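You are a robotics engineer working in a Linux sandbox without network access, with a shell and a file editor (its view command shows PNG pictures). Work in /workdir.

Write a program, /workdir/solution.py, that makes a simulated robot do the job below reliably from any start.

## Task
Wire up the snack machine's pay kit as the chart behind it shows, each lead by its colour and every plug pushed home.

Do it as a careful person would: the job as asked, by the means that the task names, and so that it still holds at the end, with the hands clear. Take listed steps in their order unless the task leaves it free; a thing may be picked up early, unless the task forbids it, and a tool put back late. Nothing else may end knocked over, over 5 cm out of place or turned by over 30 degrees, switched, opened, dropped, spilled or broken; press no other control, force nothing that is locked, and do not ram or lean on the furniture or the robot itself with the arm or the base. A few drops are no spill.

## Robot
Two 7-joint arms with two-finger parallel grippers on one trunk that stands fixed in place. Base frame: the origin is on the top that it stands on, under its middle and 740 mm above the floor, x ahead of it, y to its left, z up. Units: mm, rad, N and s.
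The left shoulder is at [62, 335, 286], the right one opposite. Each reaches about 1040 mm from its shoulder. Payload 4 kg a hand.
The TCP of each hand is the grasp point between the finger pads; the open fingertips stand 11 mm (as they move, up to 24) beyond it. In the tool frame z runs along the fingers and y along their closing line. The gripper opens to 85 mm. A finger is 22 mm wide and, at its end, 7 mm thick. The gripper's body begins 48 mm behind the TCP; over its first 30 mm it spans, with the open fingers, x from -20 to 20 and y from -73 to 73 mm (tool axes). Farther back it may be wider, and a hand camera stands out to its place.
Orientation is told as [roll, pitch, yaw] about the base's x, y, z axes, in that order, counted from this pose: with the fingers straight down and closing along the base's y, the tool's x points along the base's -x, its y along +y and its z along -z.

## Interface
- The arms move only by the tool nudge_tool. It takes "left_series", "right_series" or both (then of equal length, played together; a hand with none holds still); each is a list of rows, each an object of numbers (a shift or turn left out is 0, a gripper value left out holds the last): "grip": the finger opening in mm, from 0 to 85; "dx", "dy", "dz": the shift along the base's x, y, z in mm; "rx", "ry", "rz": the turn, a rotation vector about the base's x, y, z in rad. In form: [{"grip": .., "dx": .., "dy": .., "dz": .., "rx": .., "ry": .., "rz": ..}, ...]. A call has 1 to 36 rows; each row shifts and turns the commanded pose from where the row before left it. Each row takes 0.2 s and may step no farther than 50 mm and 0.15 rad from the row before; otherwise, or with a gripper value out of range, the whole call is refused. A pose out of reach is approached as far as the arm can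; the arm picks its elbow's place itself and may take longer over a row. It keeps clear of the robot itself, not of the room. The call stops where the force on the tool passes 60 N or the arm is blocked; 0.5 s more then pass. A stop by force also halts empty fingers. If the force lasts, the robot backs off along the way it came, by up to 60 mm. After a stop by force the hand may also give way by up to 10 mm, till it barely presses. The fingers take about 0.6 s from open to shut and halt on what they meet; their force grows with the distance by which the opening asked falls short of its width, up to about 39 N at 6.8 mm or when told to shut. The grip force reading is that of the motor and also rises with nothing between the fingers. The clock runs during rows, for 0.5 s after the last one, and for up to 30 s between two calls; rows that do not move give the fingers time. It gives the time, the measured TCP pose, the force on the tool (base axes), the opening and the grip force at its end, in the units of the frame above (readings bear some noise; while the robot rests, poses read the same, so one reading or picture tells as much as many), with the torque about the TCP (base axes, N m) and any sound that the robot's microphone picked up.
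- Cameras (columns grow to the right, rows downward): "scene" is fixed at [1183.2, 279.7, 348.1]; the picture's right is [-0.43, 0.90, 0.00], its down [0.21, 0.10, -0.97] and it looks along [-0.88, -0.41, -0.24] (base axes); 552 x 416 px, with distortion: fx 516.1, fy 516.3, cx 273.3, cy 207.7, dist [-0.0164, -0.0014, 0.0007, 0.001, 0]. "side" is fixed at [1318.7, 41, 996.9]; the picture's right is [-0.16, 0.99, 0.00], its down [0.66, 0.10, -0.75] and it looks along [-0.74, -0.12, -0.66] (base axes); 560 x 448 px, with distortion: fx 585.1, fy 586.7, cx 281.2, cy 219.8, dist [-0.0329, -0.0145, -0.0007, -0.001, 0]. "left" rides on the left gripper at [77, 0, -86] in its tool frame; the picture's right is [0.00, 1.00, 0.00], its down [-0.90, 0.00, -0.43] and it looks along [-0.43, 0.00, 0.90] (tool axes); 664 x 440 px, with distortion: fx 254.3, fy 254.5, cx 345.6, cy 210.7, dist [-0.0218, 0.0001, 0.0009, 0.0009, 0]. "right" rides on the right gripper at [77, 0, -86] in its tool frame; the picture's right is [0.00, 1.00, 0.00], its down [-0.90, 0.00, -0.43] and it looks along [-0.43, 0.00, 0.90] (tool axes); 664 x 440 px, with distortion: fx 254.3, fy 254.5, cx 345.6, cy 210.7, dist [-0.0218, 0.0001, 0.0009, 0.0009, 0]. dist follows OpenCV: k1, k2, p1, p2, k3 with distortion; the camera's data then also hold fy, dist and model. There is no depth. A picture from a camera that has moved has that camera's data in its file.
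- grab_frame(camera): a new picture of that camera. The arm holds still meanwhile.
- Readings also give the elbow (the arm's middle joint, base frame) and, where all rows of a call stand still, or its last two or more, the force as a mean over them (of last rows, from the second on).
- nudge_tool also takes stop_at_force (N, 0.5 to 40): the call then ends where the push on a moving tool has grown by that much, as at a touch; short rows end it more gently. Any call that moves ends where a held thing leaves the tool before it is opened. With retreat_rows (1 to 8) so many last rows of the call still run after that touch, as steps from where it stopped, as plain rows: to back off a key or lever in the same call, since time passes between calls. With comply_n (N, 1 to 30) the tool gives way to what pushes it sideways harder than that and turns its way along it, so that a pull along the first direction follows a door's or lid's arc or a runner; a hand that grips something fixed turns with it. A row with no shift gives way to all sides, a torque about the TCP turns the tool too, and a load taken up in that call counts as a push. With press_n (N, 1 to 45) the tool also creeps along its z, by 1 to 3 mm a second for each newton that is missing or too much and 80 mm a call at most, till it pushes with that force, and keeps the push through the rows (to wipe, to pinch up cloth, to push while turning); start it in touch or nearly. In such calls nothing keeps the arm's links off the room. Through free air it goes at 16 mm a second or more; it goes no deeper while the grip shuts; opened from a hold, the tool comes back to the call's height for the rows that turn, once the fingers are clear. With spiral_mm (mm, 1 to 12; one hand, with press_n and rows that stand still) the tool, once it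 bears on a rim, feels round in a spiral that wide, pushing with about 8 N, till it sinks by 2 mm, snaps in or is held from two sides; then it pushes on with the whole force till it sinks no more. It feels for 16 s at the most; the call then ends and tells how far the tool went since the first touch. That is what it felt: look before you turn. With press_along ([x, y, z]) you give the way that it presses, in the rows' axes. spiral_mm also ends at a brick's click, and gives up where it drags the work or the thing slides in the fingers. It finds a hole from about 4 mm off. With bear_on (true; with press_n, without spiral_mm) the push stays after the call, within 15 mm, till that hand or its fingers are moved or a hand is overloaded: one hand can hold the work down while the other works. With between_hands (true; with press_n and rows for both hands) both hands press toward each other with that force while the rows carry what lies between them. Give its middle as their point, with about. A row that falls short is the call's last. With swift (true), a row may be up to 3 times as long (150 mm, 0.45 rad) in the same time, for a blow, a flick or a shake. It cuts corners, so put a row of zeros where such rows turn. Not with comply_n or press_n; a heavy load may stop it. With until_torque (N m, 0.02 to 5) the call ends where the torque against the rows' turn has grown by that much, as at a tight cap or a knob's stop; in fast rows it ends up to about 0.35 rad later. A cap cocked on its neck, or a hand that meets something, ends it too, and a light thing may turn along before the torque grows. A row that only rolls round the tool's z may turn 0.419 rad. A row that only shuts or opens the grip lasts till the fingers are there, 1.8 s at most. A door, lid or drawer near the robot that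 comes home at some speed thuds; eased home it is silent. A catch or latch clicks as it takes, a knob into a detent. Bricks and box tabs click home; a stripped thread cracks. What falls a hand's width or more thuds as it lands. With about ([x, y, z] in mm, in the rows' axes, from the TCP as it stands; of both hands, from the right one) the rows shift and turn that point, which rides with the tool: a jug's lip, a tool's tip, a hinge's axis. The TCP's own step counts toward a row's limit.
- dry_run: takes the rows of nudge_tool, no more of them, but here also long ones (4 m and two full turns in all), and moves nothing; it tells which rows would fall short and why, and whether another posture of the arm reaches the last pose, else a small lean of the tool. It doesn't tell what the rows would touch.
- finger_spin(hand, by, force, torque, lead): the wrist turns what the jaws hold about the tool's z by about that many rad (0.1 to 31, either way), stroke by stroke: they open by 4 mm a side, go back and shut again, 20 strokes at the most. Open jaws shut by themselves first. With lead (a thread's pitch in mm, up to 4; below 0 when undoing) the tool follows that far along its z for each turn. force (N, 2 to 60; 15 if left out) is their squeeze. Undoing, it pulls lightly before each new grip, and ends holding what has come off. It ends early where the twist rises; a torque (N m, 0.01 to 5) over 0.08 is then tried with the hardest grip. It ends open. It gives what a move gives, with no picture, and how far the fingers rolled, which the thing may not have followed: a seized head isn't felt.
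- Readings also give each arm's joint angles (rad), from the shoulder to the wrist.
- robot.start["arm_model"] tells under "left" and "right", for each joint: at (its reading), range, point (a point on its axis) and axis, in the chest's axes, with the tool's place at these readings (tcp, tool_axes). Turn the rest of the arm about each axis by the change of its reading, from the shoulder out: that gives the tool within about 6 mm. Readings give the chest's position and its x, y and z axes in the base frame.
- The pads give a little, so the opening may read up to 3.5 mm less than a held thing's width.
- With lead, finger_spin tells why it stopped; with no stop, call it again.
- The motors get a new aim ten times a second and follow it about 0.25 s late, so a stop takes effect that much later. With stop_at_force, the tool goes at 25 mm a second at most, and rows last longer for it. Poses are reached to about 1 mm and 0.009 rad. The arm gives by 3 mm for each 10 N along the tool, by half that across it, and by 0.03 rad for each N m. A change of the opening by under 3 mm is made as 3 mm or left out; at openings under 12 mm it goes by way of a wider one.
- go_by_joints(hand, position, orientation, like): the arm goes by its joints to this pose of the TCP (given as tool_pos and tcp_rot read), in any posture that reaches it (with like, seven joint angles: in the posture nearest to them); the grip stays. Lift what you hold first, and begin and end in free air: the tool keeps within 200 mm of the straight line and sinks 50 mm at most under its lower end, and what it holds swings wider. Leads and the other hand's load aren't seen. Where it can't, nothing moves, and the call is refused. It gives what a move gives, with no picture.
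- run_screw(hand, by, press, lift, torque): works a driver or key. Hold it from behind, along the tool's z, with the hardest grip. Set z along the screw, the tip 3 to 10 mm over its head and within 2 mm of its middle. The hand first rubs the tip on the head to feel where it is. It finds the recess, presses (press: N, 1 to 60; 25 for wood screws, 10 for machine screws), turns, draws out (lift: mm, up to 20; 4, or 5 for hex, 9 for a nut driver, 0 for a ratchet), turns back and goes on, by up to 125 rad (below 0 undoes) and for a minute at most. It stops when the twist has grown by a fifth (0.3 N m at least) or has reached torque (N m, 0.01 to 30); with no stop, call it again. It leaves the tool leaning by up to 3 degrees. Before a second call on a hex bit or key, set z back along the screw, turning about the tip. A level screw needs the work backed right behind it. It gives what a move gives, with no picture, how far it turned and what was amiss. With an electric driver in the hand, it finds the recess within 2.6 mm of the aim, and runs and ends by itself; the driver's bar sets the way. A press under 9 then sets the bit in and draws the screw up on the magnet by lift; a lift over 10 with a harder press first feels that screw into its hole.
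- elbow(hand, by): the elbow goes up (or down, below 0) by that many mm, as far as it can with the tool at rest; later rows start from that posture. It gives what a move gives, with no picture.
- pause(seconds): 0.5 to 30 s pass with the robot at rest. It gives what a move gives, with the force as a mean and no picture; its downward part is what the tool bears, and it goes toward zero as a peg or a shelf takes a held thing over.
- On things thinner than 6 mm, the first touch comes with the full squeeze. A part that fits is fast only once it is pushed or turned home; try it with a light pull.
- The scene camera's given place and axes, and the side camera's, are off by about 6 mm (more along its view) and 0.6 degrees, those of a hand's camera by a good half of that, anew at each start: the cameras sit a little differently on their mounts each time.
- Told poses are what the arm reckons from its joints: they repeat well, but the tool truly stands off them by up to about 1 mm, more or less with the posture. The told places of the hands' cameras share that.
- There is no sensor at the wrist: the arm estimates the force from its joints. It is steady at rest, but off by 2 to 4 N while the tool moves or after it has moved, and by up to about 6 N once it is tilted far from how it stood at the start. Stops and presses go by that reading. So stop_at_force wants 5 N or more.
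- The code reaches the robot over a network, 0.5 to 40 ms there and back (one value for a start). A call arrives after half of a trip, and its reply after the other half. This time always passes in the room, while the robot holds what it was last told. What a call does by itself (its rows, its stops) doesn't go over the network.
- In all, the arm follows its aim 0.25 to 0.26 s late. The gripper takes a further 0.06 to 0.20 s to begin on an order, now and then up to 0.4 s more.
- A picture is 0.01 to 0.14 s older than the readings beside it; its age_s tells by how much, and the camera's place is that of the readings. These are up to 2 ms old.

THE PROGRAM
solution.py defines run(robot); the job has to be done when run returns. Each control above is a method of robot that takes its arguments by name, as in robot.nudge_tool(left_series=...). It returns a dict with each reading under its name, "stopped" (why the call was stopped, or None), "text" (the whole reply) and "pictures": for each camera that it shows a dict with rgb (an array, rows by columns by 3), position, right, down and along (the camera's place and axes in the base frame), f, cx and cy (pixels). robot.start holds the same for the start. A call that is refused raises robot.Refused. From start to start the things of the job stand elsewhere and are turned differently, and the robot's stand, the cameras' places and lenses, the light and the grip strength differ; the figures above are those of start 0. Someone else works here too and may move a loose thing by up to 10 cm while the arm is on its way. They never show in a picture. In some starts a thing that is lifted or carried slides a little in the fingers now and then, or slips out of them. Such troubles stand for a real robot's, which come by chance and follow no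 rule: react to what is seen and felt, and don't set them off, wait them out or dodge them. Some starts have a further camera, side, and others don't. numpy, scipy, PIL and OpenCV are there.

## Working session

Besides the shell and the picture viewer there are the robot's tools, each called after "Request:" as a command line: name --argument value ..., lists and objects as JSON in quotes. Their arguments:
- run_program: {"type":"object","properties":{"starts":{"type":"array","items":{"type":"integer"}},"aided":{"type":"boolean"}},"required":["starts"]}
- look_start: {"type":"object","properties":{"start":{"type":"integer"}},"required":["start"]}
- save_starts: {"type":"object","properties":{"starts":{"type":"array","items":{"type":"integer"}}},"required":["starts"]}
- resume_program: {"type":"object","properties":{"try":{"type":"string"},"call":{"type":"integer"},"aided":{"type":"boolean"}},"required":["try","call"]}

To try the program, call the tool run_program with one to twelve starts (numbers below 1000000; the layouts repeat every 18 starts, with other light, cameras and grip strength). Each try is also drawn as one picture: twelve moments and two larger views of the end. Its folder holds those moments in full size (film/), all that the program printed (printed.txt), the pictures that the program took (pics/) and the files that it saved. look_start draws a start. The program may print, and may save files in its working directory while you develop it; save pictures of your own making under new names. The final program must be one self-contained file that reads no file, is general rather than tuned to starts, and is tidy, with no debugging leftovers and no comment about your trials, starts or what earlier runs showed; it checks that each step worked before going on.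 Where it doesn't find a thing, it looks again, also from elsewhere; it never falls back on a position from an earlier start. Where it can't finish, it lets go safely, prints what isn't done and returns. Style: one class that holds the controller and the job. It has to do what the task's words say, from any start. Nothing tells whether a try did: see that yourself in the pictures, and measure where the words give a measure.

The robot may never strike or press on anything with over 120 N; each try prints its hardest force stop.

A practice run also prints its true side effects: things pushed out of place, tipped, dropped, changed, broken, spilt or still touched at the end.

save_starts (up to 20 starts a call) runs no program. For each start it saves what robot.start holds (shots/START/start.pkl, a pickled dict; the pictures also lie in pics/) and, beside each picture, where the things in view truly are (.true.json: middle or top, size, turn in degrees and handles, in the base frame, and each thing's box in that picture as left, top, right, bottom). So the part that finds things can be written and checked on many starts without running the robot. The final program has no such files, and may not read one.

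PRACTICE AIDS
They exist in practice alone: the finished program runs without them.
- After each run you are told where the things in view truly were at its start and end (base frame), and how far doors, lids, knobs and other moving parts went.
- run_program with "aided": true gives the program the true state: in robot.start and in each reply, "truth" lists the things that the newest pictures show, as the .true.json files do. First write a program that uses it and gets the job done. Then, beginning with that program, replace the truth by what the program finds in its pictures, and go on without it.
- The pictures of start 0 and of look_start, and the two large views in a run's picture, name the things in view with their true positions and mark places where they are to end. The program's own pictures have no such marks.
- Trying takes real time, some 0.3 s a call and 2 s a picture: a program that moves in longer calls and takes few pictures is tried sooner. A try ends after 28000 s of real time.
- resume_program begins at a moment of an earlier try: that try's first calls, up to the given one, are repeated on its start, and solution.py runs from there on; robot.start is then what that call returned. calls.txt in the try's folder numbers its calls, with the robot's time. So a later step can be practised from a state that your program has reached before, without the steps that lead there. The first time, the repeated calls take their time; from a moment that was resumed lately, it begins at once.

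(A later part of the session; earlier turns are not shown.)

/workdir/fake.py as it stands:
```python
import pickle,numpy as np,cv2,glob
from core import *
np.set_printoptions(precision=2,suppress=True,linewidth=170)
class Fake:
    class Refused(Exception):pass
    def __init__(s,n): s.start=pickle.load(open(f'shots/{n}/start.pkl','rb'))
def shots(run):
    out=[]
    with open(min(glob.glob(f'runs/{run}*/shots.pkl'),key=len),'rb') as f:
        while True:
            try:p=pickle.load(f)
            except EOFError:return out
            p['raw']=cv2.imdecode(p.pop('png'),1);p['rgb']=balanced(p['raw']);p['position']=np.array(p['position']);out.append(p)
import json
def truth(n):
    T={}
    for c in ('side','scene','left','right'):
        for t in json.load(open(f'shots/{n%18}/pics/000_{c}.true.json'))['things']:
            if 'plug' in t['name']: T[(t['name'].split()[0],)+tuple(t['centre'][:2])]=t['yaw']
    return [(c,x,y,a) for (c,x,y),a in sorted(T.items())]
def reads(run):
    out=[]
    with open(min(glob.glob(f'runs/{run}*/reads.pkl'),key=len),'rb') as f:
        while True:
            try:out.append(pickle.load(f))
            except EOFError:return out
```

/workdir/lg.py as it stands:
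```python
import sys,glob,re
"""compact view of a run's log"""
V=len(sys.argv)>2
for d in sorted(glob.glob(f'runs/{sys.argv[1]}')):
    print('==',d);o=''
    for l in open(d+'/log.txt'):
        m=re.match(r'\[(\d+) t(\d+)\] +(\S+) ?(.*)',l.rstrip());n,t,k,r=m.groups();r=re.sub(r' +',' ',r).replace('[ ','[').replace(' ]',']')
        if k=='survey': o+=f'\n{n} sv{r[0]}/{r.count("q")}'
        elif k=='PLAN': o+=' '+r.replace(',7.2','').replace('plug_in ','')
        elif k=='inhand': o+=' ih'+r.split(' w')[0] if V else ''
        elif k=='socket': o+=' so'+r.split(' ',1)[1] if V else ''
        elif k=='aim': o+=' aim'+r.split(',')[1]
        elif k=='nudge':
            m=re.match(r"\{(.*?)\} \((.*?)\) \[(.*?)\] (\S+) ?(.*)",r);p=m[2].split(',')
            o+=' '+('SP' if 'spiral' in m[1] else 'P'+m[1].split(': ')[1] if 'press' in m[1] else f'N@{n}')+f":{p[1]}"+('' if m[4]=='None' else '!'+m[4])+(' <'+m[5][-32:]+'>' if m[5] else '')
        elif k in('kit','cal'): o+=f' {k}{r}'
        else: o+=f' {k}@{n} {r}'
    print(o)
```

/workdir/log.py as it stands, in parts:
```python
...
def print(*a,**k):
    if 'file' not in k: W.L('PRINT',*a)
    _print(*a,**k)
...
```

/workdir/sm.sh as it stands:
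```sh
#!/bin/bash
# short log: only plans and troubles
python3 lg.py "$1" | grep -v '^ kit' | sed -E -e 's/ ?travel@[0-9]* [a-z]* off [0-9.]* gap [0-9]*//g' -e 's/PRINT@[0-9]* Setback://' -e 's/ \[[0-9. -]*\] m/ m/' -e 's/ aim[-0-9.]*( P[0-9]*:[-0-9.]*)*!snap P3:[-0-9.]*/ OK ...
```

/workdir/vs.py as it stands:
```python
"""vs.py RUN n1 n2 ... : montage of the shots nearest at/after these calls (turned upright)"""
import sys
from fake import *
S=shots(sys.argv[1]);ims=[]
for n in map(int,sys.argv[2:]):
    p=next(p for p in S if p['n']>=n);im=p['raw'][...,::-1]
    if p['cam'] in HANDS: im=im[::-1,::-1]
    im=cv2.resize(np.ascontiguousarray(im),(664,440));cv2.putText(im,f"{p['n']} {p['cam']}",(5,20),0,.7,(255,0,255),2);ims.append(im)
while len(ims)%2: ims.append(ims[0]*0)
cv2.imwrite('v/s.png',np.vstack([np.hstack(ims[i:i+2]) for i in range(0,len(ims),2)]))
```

```bash
cd /workdir; grep -c LEANT runs/049_*/log.txt | tr '\n' ' '; ./sm.sh 049_start311 230; ./sm.sh 049_start314 200
```

```text
runs/049_start306/log.txt:0 runs/049_start307/log.txt:0 runs/049_start308/log.txt:0 runs/049_start309/log.txt:0 runs/049_start310/log.txt:0 runs/049_start311/log.txt:0 runs/049_start312/log.txt:0 runs/049_start313/log.txt:0 runs/049_start314/log.txt:0 runs/049_start321/log.txt:0 runs/049_start322/log.txt:0 runs/049_start323/log.txt:0 == runs/049_start311
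 VIEWS@11 468,180,45:0.85 452,191,45:0.81 465,177,45:0.87 451,191,45:0.82 kit[465.13 176.65 44.79] kit[452.02 183.89 44.54] calL [3.25 -0.61 1.16] calR [-0.22 3.27 2.21] kit[451.47 176.15 45.02]
58 SCR@58 green (70,-188,7,16) (31,-87,7,-22)
84 SCR@84 green (198,-145,7,-23) (163,-48,7,-22)
103 SCR@103 red (-278,-97,7,27) (-334,-171,7,17)
124 SCR@124 red (-155,-36,7,3) (-207,-111,7,18)
141 SCR@141 yellow (-4,-140,7,15) (22,-43,7,-7)
159 SCR@159 yellow (-287,-200,7,15) (-259,-98,7,-7) SCRAMBLED@176 
181 blue (250,-38,-3) -> 310 REL L m-15 spot(90,-48,-0) 
203 blue (90,-43,23) -> 310 L m1 OK
235 red (-333,-167,25) -> -190 R m36 OK
261 yellow (-260,-98,-6) -> -310 R m34 OK
287 green (165,-46,6) -> 190 L m-7 OK
317 red (-201,-106,58) -> -75 R m39 RECOVER@324   the fingers closed to 2.7 mm, not on what they were meant to.
329 red (-231,-102,80) -> -75 pull R None m-75 at(-198,-165,24,-63)[117.03 -26.51 0.] N@337:-171.6 <): the force on the tool changed> RECOVER@337   the right arm met something: stopped in row 3 (right hand): the force on the tool 
359 red (-216,-113,104) -> -75 R m33 aim-15.3 P10:-17.9 P16:-17.8 P22:-17.0 P28:-16.4 P3:-16.6 P10:-17.9 P16:-17.7 P22:-17.0 P28:-16.5 P3:-16.5 P10:-20.7 P16:-17.0 P22:-16.3 P28:-15.9 P3:-16.1 P10:-17.8 P16:-17.3 P22:-16.2 P28:-15
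447 yellow (21,-42,-10) -> 75 L m17 OK
489 red (-215,-118,95) -> -75 REL R m50 spot(-120,-48,-0) 
509 red (-119,-52,9) -> -75 R m27 P18:-57.7 P3:-57.8 FLAT@520 -3.8 OK
542 blue (-28,-21,0) -> 25 REL R m23 spot(0,-240,-0) h1.0/0.0 
558 green (28,-86,16) -> -25 R m28 OK
581 blue (-0,-203,73) -> 25 R m28 RECOVER@585   another lead lies over the blue plug.
589 blue (5,-196,101) -> 25 R m28 RECOVER@596   the fingers closed to 3.3 mm, not on what they were meant to. seated@611 proud []
625 blue (2,-188,79) -> 25 pull R None m-73 at(40,-234,26,-54)[9.89 -49.01 0.] COV 
640 blue (2,-186,118) -> 25 R m26 RECOVER@644   the blue plug is no longer where it was seen.
648 blue (2,-179,135) -> 25 R m27 RECOVER@652   the blue plug is no longer where it was seen. seated@664 proud []
669 blue (3,-187,106) -> 25 R m24 RECOVER@673   the blue plug is no longer where it was seen.
676 blue (1,-180,135) -> 25 R m28 RECOVER@680   the blue plug is no longer where it was seen.
686 blue (-8,-190,-175) -> 25 R m27 COV RECOVER@691   the blue plug is no longer where it was seen. seated@703 proud []
708 blue (3,-187,105) -> 25 R m10 RECOVER@712   the blue plug is no longer where it was seen.
715 blue (2,-179,136) -> 25 R m24 RECOVER@719   the blue plug is no longer where it was seen.
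723 blue (2,-186,118) -> 25 R m15 RECOVER@727   the blue plug is no longer where it was seen. seated@739 proud []
751 blue (3,-178,133) -> 25 pull R None m-192 at(29,-168,25,37)[17.53 118.71 0.] N@761:-163.1 <): the force on the tool changed> RECOVER@761   the right arm met something: stopped in row 1 (right hand): the force on the tool chang
771 blue (13,-170,95) -> 25 R m26 OK seated@804 proud [] PRINT@805 All eight plugs are home.
== runs/049_start314
 VIEWS@12 440,207,46:0.76 457,180,45:0.86 440,207,46:0.76 458,181,45:0.88 kit[457.52 180.91 44.61] kit[458.44 185.5 45.69] calL [6.07 4.69 -8.59] calR [4.08 4.43 -4.] kit[452.11 176.88 45.]
60 SCR@60 yellow (-79,-71,7,28) (-32,-64,7,13)
84 SCR@84 yellow (-328,-191,7,26) (-292,-197,7,13)
110 SCR@110 green (159,-104,7,15) (111,-43,7,6)
138 SCR@138 green (20,-148,7,15) (-56,-120,7,7)
165 SCR@165 blue (277,-93,7,-15) (236,-134,7,28)
192 SCR@192 blue (7,-27,7,-8) (-89,-75,7,23) SCRAMBLED@211 
232 yellow (-293,-197,13) -> -310 R m34 OK
272 blue (236,-133,9) -> 310 REL L m19 spot(180,-90,0) 
312 blue (179,-90,11) -> 310 L m-4 OK
362 red (-263,-160,36) -> -190 pull R None m-135 at(-174,-270,24,-23)[106.44 55.41 0.] COV 
383 red (-187,-139,45) -> -190 R m37 OK
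416 green (111,-42,27) -> 190 L m-0 OK
454 yellow (-46,-88,33) -> 75 pull R None m-161 at(-6,-139,24,124)[79.53 -8.69 0.] COV 
472 red (-146,-78,64) -> -75 R m39 OK
496 blue (-0,-79,66) -> 25 REL R m-176 spot(-60,-240,0) h2.0/0.0 
515 green (-59,-186,75) -> -25 REL R m37 spot(0,-120,0) BACK@520 True
537 green (-2,-118,17) -> -25 R m35 h0.1/0.0 OK
562 yellow (-110,-52,73) -> 75 pull R None m-107 at(-7,-177,24,39)[-38.67 -31.7 0.] 
576 yellow (-98,-60,56) -> 75 pull R None m-78 at(-3,-194,24,32)[-42.51 -26.32 0.] COV 
590 blue (-75,-159,72) -> 25 pull R None m-45 at(-30,-172,24,168)[94.95 73.38 0.] COV 
608 yellow (-27,-36,48) -> 75 pull R None m-107 at(31,-186,26,-149)[33.84 -115.13 0.] COV N@617:-264.4 <): the force on the tool changed> RECOVER@617   the right arm met something: stopped in row 4 (r
622 yellow (11,-86,21) -> 75 pull R None m-132 at(39,-132,26,-70)[-59.78 -104.05 0.] COV N@631:-151.4 <): the force on the tool changed> RECOVER@631   the right arm met something: stopped in row 2 (ri
647 yellow (14,-92,22) -> 75 pull L None m-141 at(38,-147,26,114)[49.39 7.8 0.] COV N@658:-142.8 <): the force on the tool changed> RECOVER@658   the left arm met something: stopped in row 2 (left han
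663 yellow (19,-92,24) -> 75 pull R None m-131 at(0,-258,24,161)[3.41 49.88 0.] h0.2/0.0 COV 
679 yellow (22,-86,35) -> 75 pull R None m-144 at(42,-241,24,-157)[-79.95 2.91 0.] COV 
694 yellow (22,-91,17) -> 75 pull R None m-107 at(-20,-266,24,0)[-32.14 38.3 0.] COV 
708 yellow (22,-90,23) -> 75 pull R None m-121 at(-5,-258,24,-166)[-24.04 43.84 0.] COV 
720 yellow (23,-72,21) -> 75 R m14 OK
747 blue (25,-98,53) -> 25 pull R None m-37 at(80,-187,26,-41)[-21.79 -45. 0.] COV 
759 blue (22,-109,22) -> 25 pull R None m-29 at(64,-218,26,143)[-18.96 -46.26 0.] COV 
775 blue (10,-132,20) -> 25 pull R None m-46 at(35,-231,24,108)[-26.6 -42.34 0.] COV GO@788 None pop
791 blue (27,-118,31) -> 25 pull R None m-88 at(-39,-160,24,155)[8.81 49.22 0.] COV seated@825 proud [2] MEND@825 2 P10:-12.6 P16:-12.5 P22:-12.4 P28:-11.9 P3:-12.0 N@839:-42.2!pop OK seated@869 0.96/
915 blue (176,-78,-14) -> 310 pull L None m-78 at(148,-152,26,65)[-48.32 -12.84 0.] COV N@927:-152.4 <): the force on the tool changed> RECOVER@927   the left arm met something: stopped in row 1 (left
961 blue (167,-83,-16) -> 310 pull L None m-99 at(139,-156,26,-106)[-49.99 0.83 0.] COV 
981 blue (125,-84,-9) -> 310 L m-3 OK
1010 green (-1,-123,22) -> -25 REL R m59 spot(-30,-120,0) h1.0/0.0 
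1028 blue (52,-131,25) -> 25 pull R None m-134 at(33,-171,24,19)[-27.97 41.44 0.] COV 
1041 blue (14,-102,40) -> 25 R m28 P18:-114.2 P3:-113.7 FLAT@1053 -6.1 OK
1071 green (-31,-60,27) -> -25 pull R None m-88 at(65,-199,26,12)[22.93 -44.43 0.] COV 
1085 green (-26,-82,27) -> -25 pull R None m-85 at(55,-214,26,152)[30.44 -39.67 0.] COV 
1101 green (-25,-102,33) -> -25 pull R None m-62 at(78,-231,26,-152)[10.41 48.9 0.] COV 
1113 green (-41,-85,45) -> -25 R m38 BACK@1116 True P18:-95.6 P3:-95.2 FLAT@1122 -6.9 OK seated@1146 proud [] PRINT@1147 All eight plugs are home.
```

```bash
cd /workdir && python3 vs.py 049_start311 177 318 543 582 641 790
```

```text
(no output)
```

View /workdir/v/s.png

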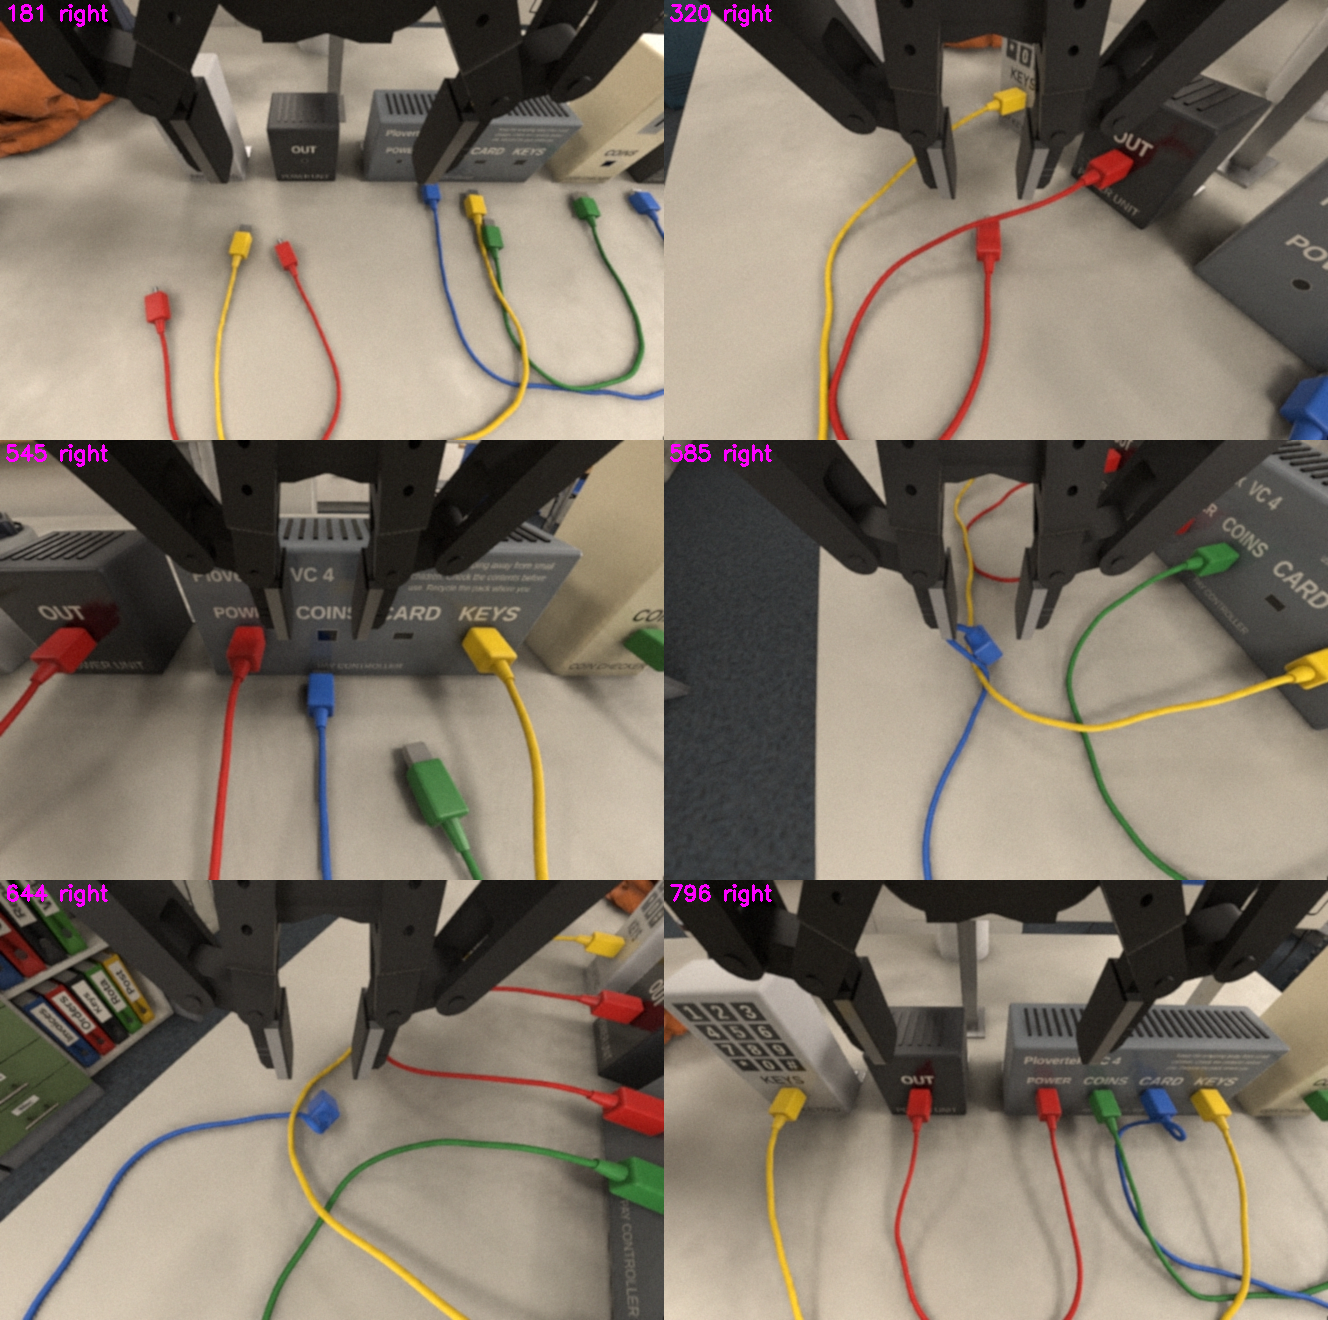

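```bash
cd /workdir && python3 vs.py 049_start314 212 440 485 550 740 1130
```

```text
(no output)
```

View /workdir/v/s.png

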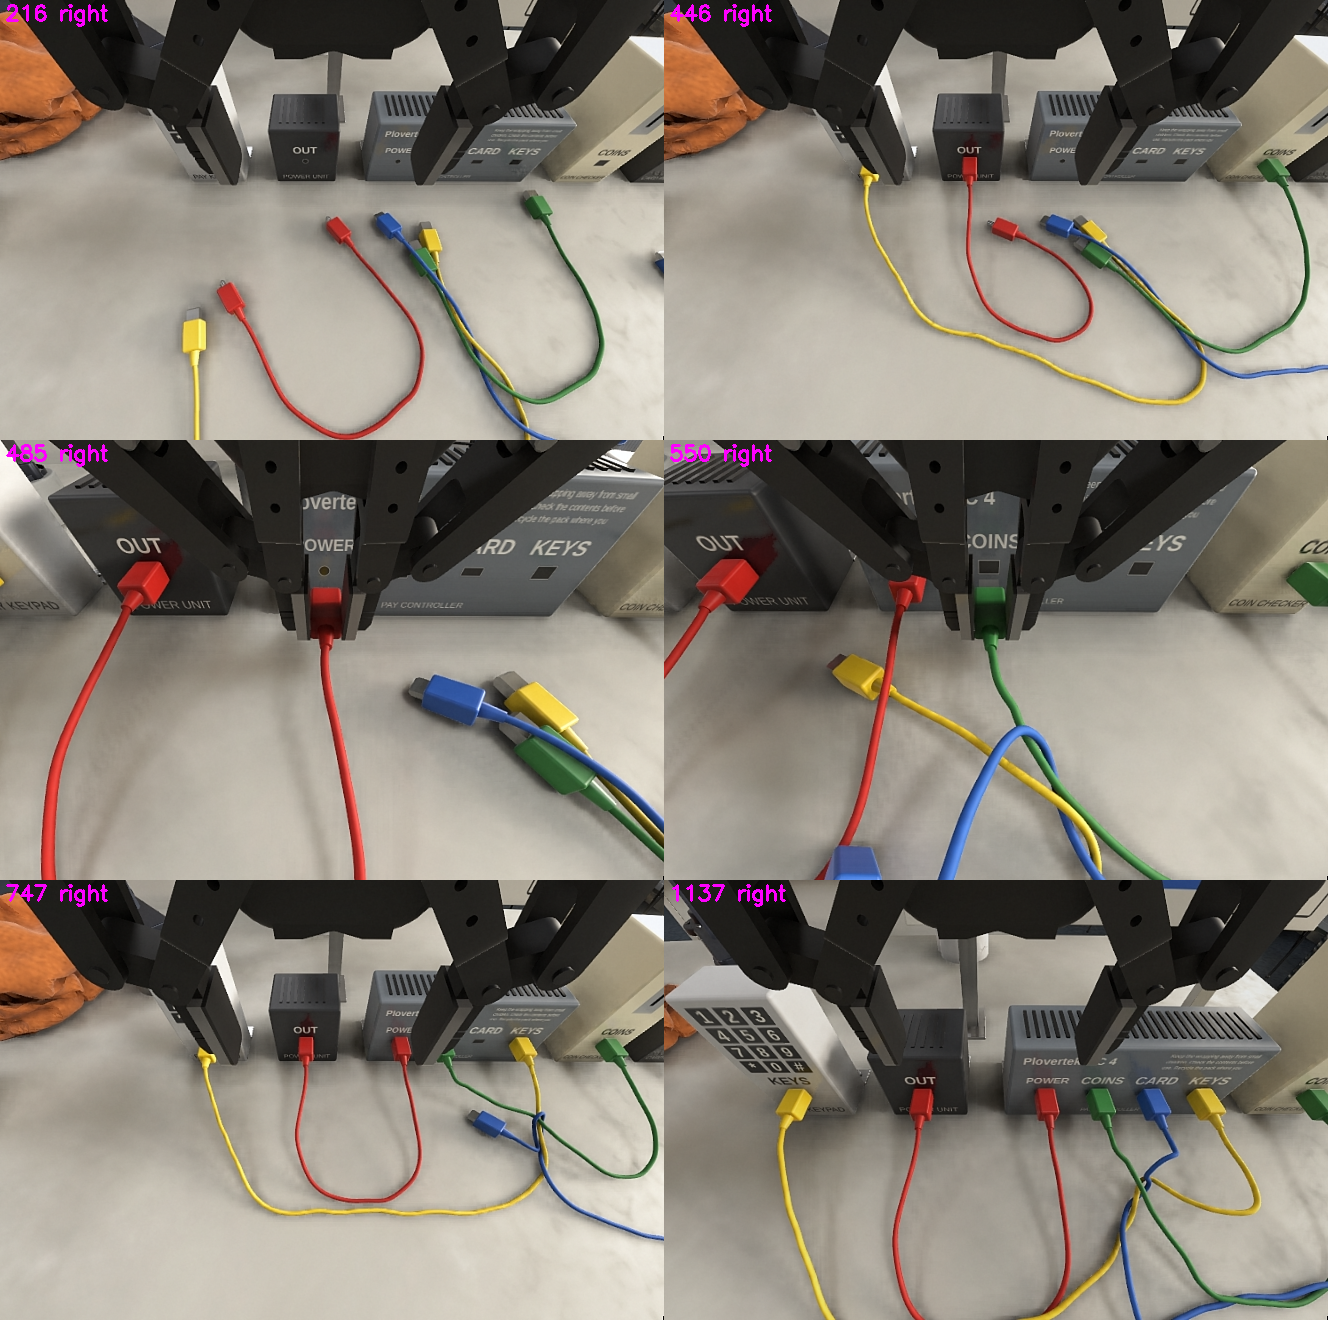

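```bash
cd /workdir && cat > q20.py <<'E'
import re,glob,numpy as np
rows=[]
for f in sorted(glob.glob('runs/0[34]*/log.txt')):
    L=open(f).read().split('\n')
    for i,l in enumerate(L):
        m=re.search(r'\[(\d+) .*PLAN (\w+) \(([-\d.]+),([-\d.]+),[\d.]+,(-?\d+)\) -> (-?\d+) relocate (\w+) .*spot\(([-\d.]+),([-\d.]+)',l)
        if not m: continue
        n,c,x,y,a,so,h,X,Y=m.groups();x,y,X,Y=map(float,(x,y,X,Y))
        nxt=None;fail=False
        for k in L[i+1:]:
            if 'Setback' in k: fail=True;break
            if 'survey' in k: nxt=k;break
        if fail or not nxt: continue
        P=[(float(u),float(v),int(w),t) for u,v,w,t in re.findall(c[0]+r'\(([-\d.]+),([-\d.]+),[\d.]+,(-?\d+)\)q[\d.]+(T?)',nxt)]
        if not P: P=[(999,999,0,'')]
        p=min(P,key=lambda p:np.hypot(p[0]-X,p[1]-Y))
        rest=sum('Setback' in k for k in L[i:])
        rows.append((y-Y,f[5:-8],n,c,(x,y,int(a)),(X,Y),round(np.hypot(p[0]-X,p[1]-Y)),p[2],p[3],rest))
rows.sort(key=lambda r:-r[0])
print(len(rows))
for r in rows:
    if r[0]>55: print(round(r[0]),*r[1:])
E
python3 q20.py
```

```text
413
219 049_start311 542 blue (-28.1, -21.0, 0) (0.0, -240.0) 34 68  11
216 044_start239 348 blue (-30.7, -23.9, -3) (-60.0, -240.0) 2 16  0
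198 049_start306 273 blue (-24.5, -42.2, -2) (-30.0, -240.0) 2 1  0
161 049_start314 496 blue (-0.0, -79.4, 66) (-60.0, -240.0) 22 61  5
153 040_start104 186 blue (64.3, -87.1, -2) (30.0, -240.0) 6 6  0
152 045_start266 178 blue (63.8, -87.9, -2) (30.0, -240.0) 3 4  0
152 048_start4100 211 blue (63.1, -88.2, -3) (30.0, -240.0) 5 6  0
152 036_start86 161 blue (63.5, -88.3, -4) (30.0, -240.0) 3 5  0
151 046_start284 169 blue (63.8, -88.7, -2) (30.0, -240.0) 2 5  0
138 043_start142 292 green (76.3, -102.4, -45) (30.0, -240.0) 8 -5  0
137 049_start322 494 yellow (0.3, -63.2, -6) (-30.0, -200.0) 2 -2  0
118 046_start280 312 yellow (-38.2, -81.6, 13) (-60.0, -200.0) 3 -1  0
118 036_start82 350 yellow (-39.8, -81.7, 13) (-60.0, -200.0) 2 0  0
118 047_start298 268 yellow (-39.0, -81.8, 12) (-60.0, -200.0) 1 0  0
118 045_start262 274 yellow (-39.5, -81.9, 11) (-60.0, -200.0) 3 1  0
118 032_start46 280 yellow (-39.0, -82.4, 13) (-60.0, -200.0) 0 0  1
117 041_start118 299 yellow (-37.8, -82.9, 13) (-60.0, -200.0) 2 0  0
104 044_start223 183 yellow (4.4, -96.2, 3) (-30.0, -200.0) 2 0  1
103 040_start97 196 yellow (4.6, -96.9, 2) (-30.0, -200.0) 1 0  0
103 032_start61 202 yellow (0.7, -97.2, 4) (-30.0, -200.0) 3 -3  0
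103 043_start115 183 yellow (4.9, -97.2, 3) (-30.0, -200.0) 1 -1  0
102 036_start79 187 yellow (4.2, -98.2, 2) (-30.0, -200.0) 2 0  0
102 047_start295 188 yellow (4.9, -98.4, 2) (-30.0, -200.0) 2 -1  0
96 040_start93 223 blue (-5.5, -144.5, 0) (-0.0, -240.0) 4 8  1
96 047_start291 219 blue (-5.3, -144.5, 0) (0.0, -240.0) 1 6  0
95 045_start255 264 blue (-6.2, -144.6, -2) (0.0, -240.0) 1 5  0
95 032_start39 211 blue (-5.7, -144.8, 0) (-0.0, -240.0) 3 7  0
94 046_start273 231 blue (-6.8, -145.7, 0) (-30.0, -240.0) 3 13  0
94 048_start3333 226 blue (-6.2, -145.8, -1) (-0.0, -240.0) 3 7  1
94 043_start111 226 blue (-4.8, -146.2, -1) (0.0, -240.0) 3 6  0
86 032_start42 201 blue (186.9, -113.5, 46) (180.0, -200.0) 3 4  0
81 032_start69 220 yellow (-4.6, -118.9, -18) (-30.0, -200.0) 0 -4  0
80 048_start777777 291 yellow (-5.5, -120.2, -18) (-30.0, -200.0) 1 -6  0
79 040_start105 207 yellow (-6.2, -120.6, -18) (-30.0, -200.0) 1 -5  3
79 048_start12345 199 yellow (-8.4, -121.0, -18) (-60.0, -200.0) 1 -1  0
79 040_start123 271 yellow (-10.3, -121.2, -20) (-60.0, -200.0) 2 -1  1
79 043_start213 224 yellow (-7.2, -121.2, -19) (-60.0, -200.0) 2 -1  0
79 048_start54321 279 yellow (-5.2, -121.2, -18) (-30.0, -200.0) 2 -4  0
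79 047_start303 210 yellow (-7.6, -121.3, -18) (-30.0, -200.0) 2 -5  0
79 032_start39 280 blue (0.6, -161.3, 34) (-0.0, -240.0) 1 18  0
78 040_start141 247 yellow (-7.6, -121.8, -19) (-60.0, -200.0) 2 0  0
78 043_start177 195 yellow (-9.1, -122.1, -19) (-30.0, -200.0) 1 -6  0
78 044_start267 222 yellow (-4.6, -122.1, -18) (-30.0, -200.0) 1 -3  0
77 041_start159 222 yellow (-7.7, -122.8, -18) (-30.0, -200.0) 0 -6  3
77 045_start285 205 yellow (-6.1, -123.0, -19) (-30.0, -200.0) 1 -4  0
72 045_start255 329 blue (0.8, -167.8, 30) (-30.0, -240.0) 4 22  0
71 048_start3333 309 blue (-0.2, -168.9, 26) (-60.0, -240.0) 1 32  0
56 040_start106 334 yellow (-42.0, -144.0, 0) (-30.0, -200.0) 3 -1  0
```

```bash
cd /workdir && ls && wc -l core.py && diff core.py core_047.py && echo same
```

```text
am7.py
armfit.py
armfit2.py
ba.pkl
ba.py
ba2.pkl
ba2.py
base.py
core.py
core_016.py
core_020.py
core_025.py
core_026.py
core_029.py
core_032.py
core_036.py
core_040.py
core_041.py
core_043.py
core_044.py
core_046.py
core_047.py
crop.py
cs.py
dev.py
e1.py
e10.py
e11.py
e12.py
e13.py
e14.py
e15.py
e16.py
e17.py
e18.py
e19.py
e2.py
e20.py
e21.py
e22.py
e3.py
e4.py
e5.py
e6.py
e7.py
e8.py
e9.py
ed.py
exp.py
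exp1.py
exp_whole.py
fake.py
fit.py
gaps.py
geo.py
gq.py
handview.py
ih.py
ins.py
kin.py
kitfind.py
kits.pkl
kits2.pkl
kq.py
kq2.py
ks.py
kv.py
lg.py
log.py
mont.py
noside.py
pa.txt
pb.txt
pics
plantest.py
pq.pkl
pq.py
pt1.txt
pt2.txt
q1.py
q10.py
q11.py
q12.py
q13.py
q14.pkl
q14.py
q15.py
q16.pkl
q16.py
q17.py
q18.py
q19.py
q2.py
q20.py
q3.py
q4.py
q5.py
q6.py
q7.py
q8.py
q9.py
reach.py
resume.py
rm.py
rp.py
runs
scramble.py
shots
sm.sh
solution.py
start0
strip.py
synth1.txt
t1.py
t2.py
t3.py
t4.py
t5.py
t6.py
t7.py
t8.py
top.py
v
v1.py
vs.py
vz.py
why.py
zs.py
1468 core.py
same
```

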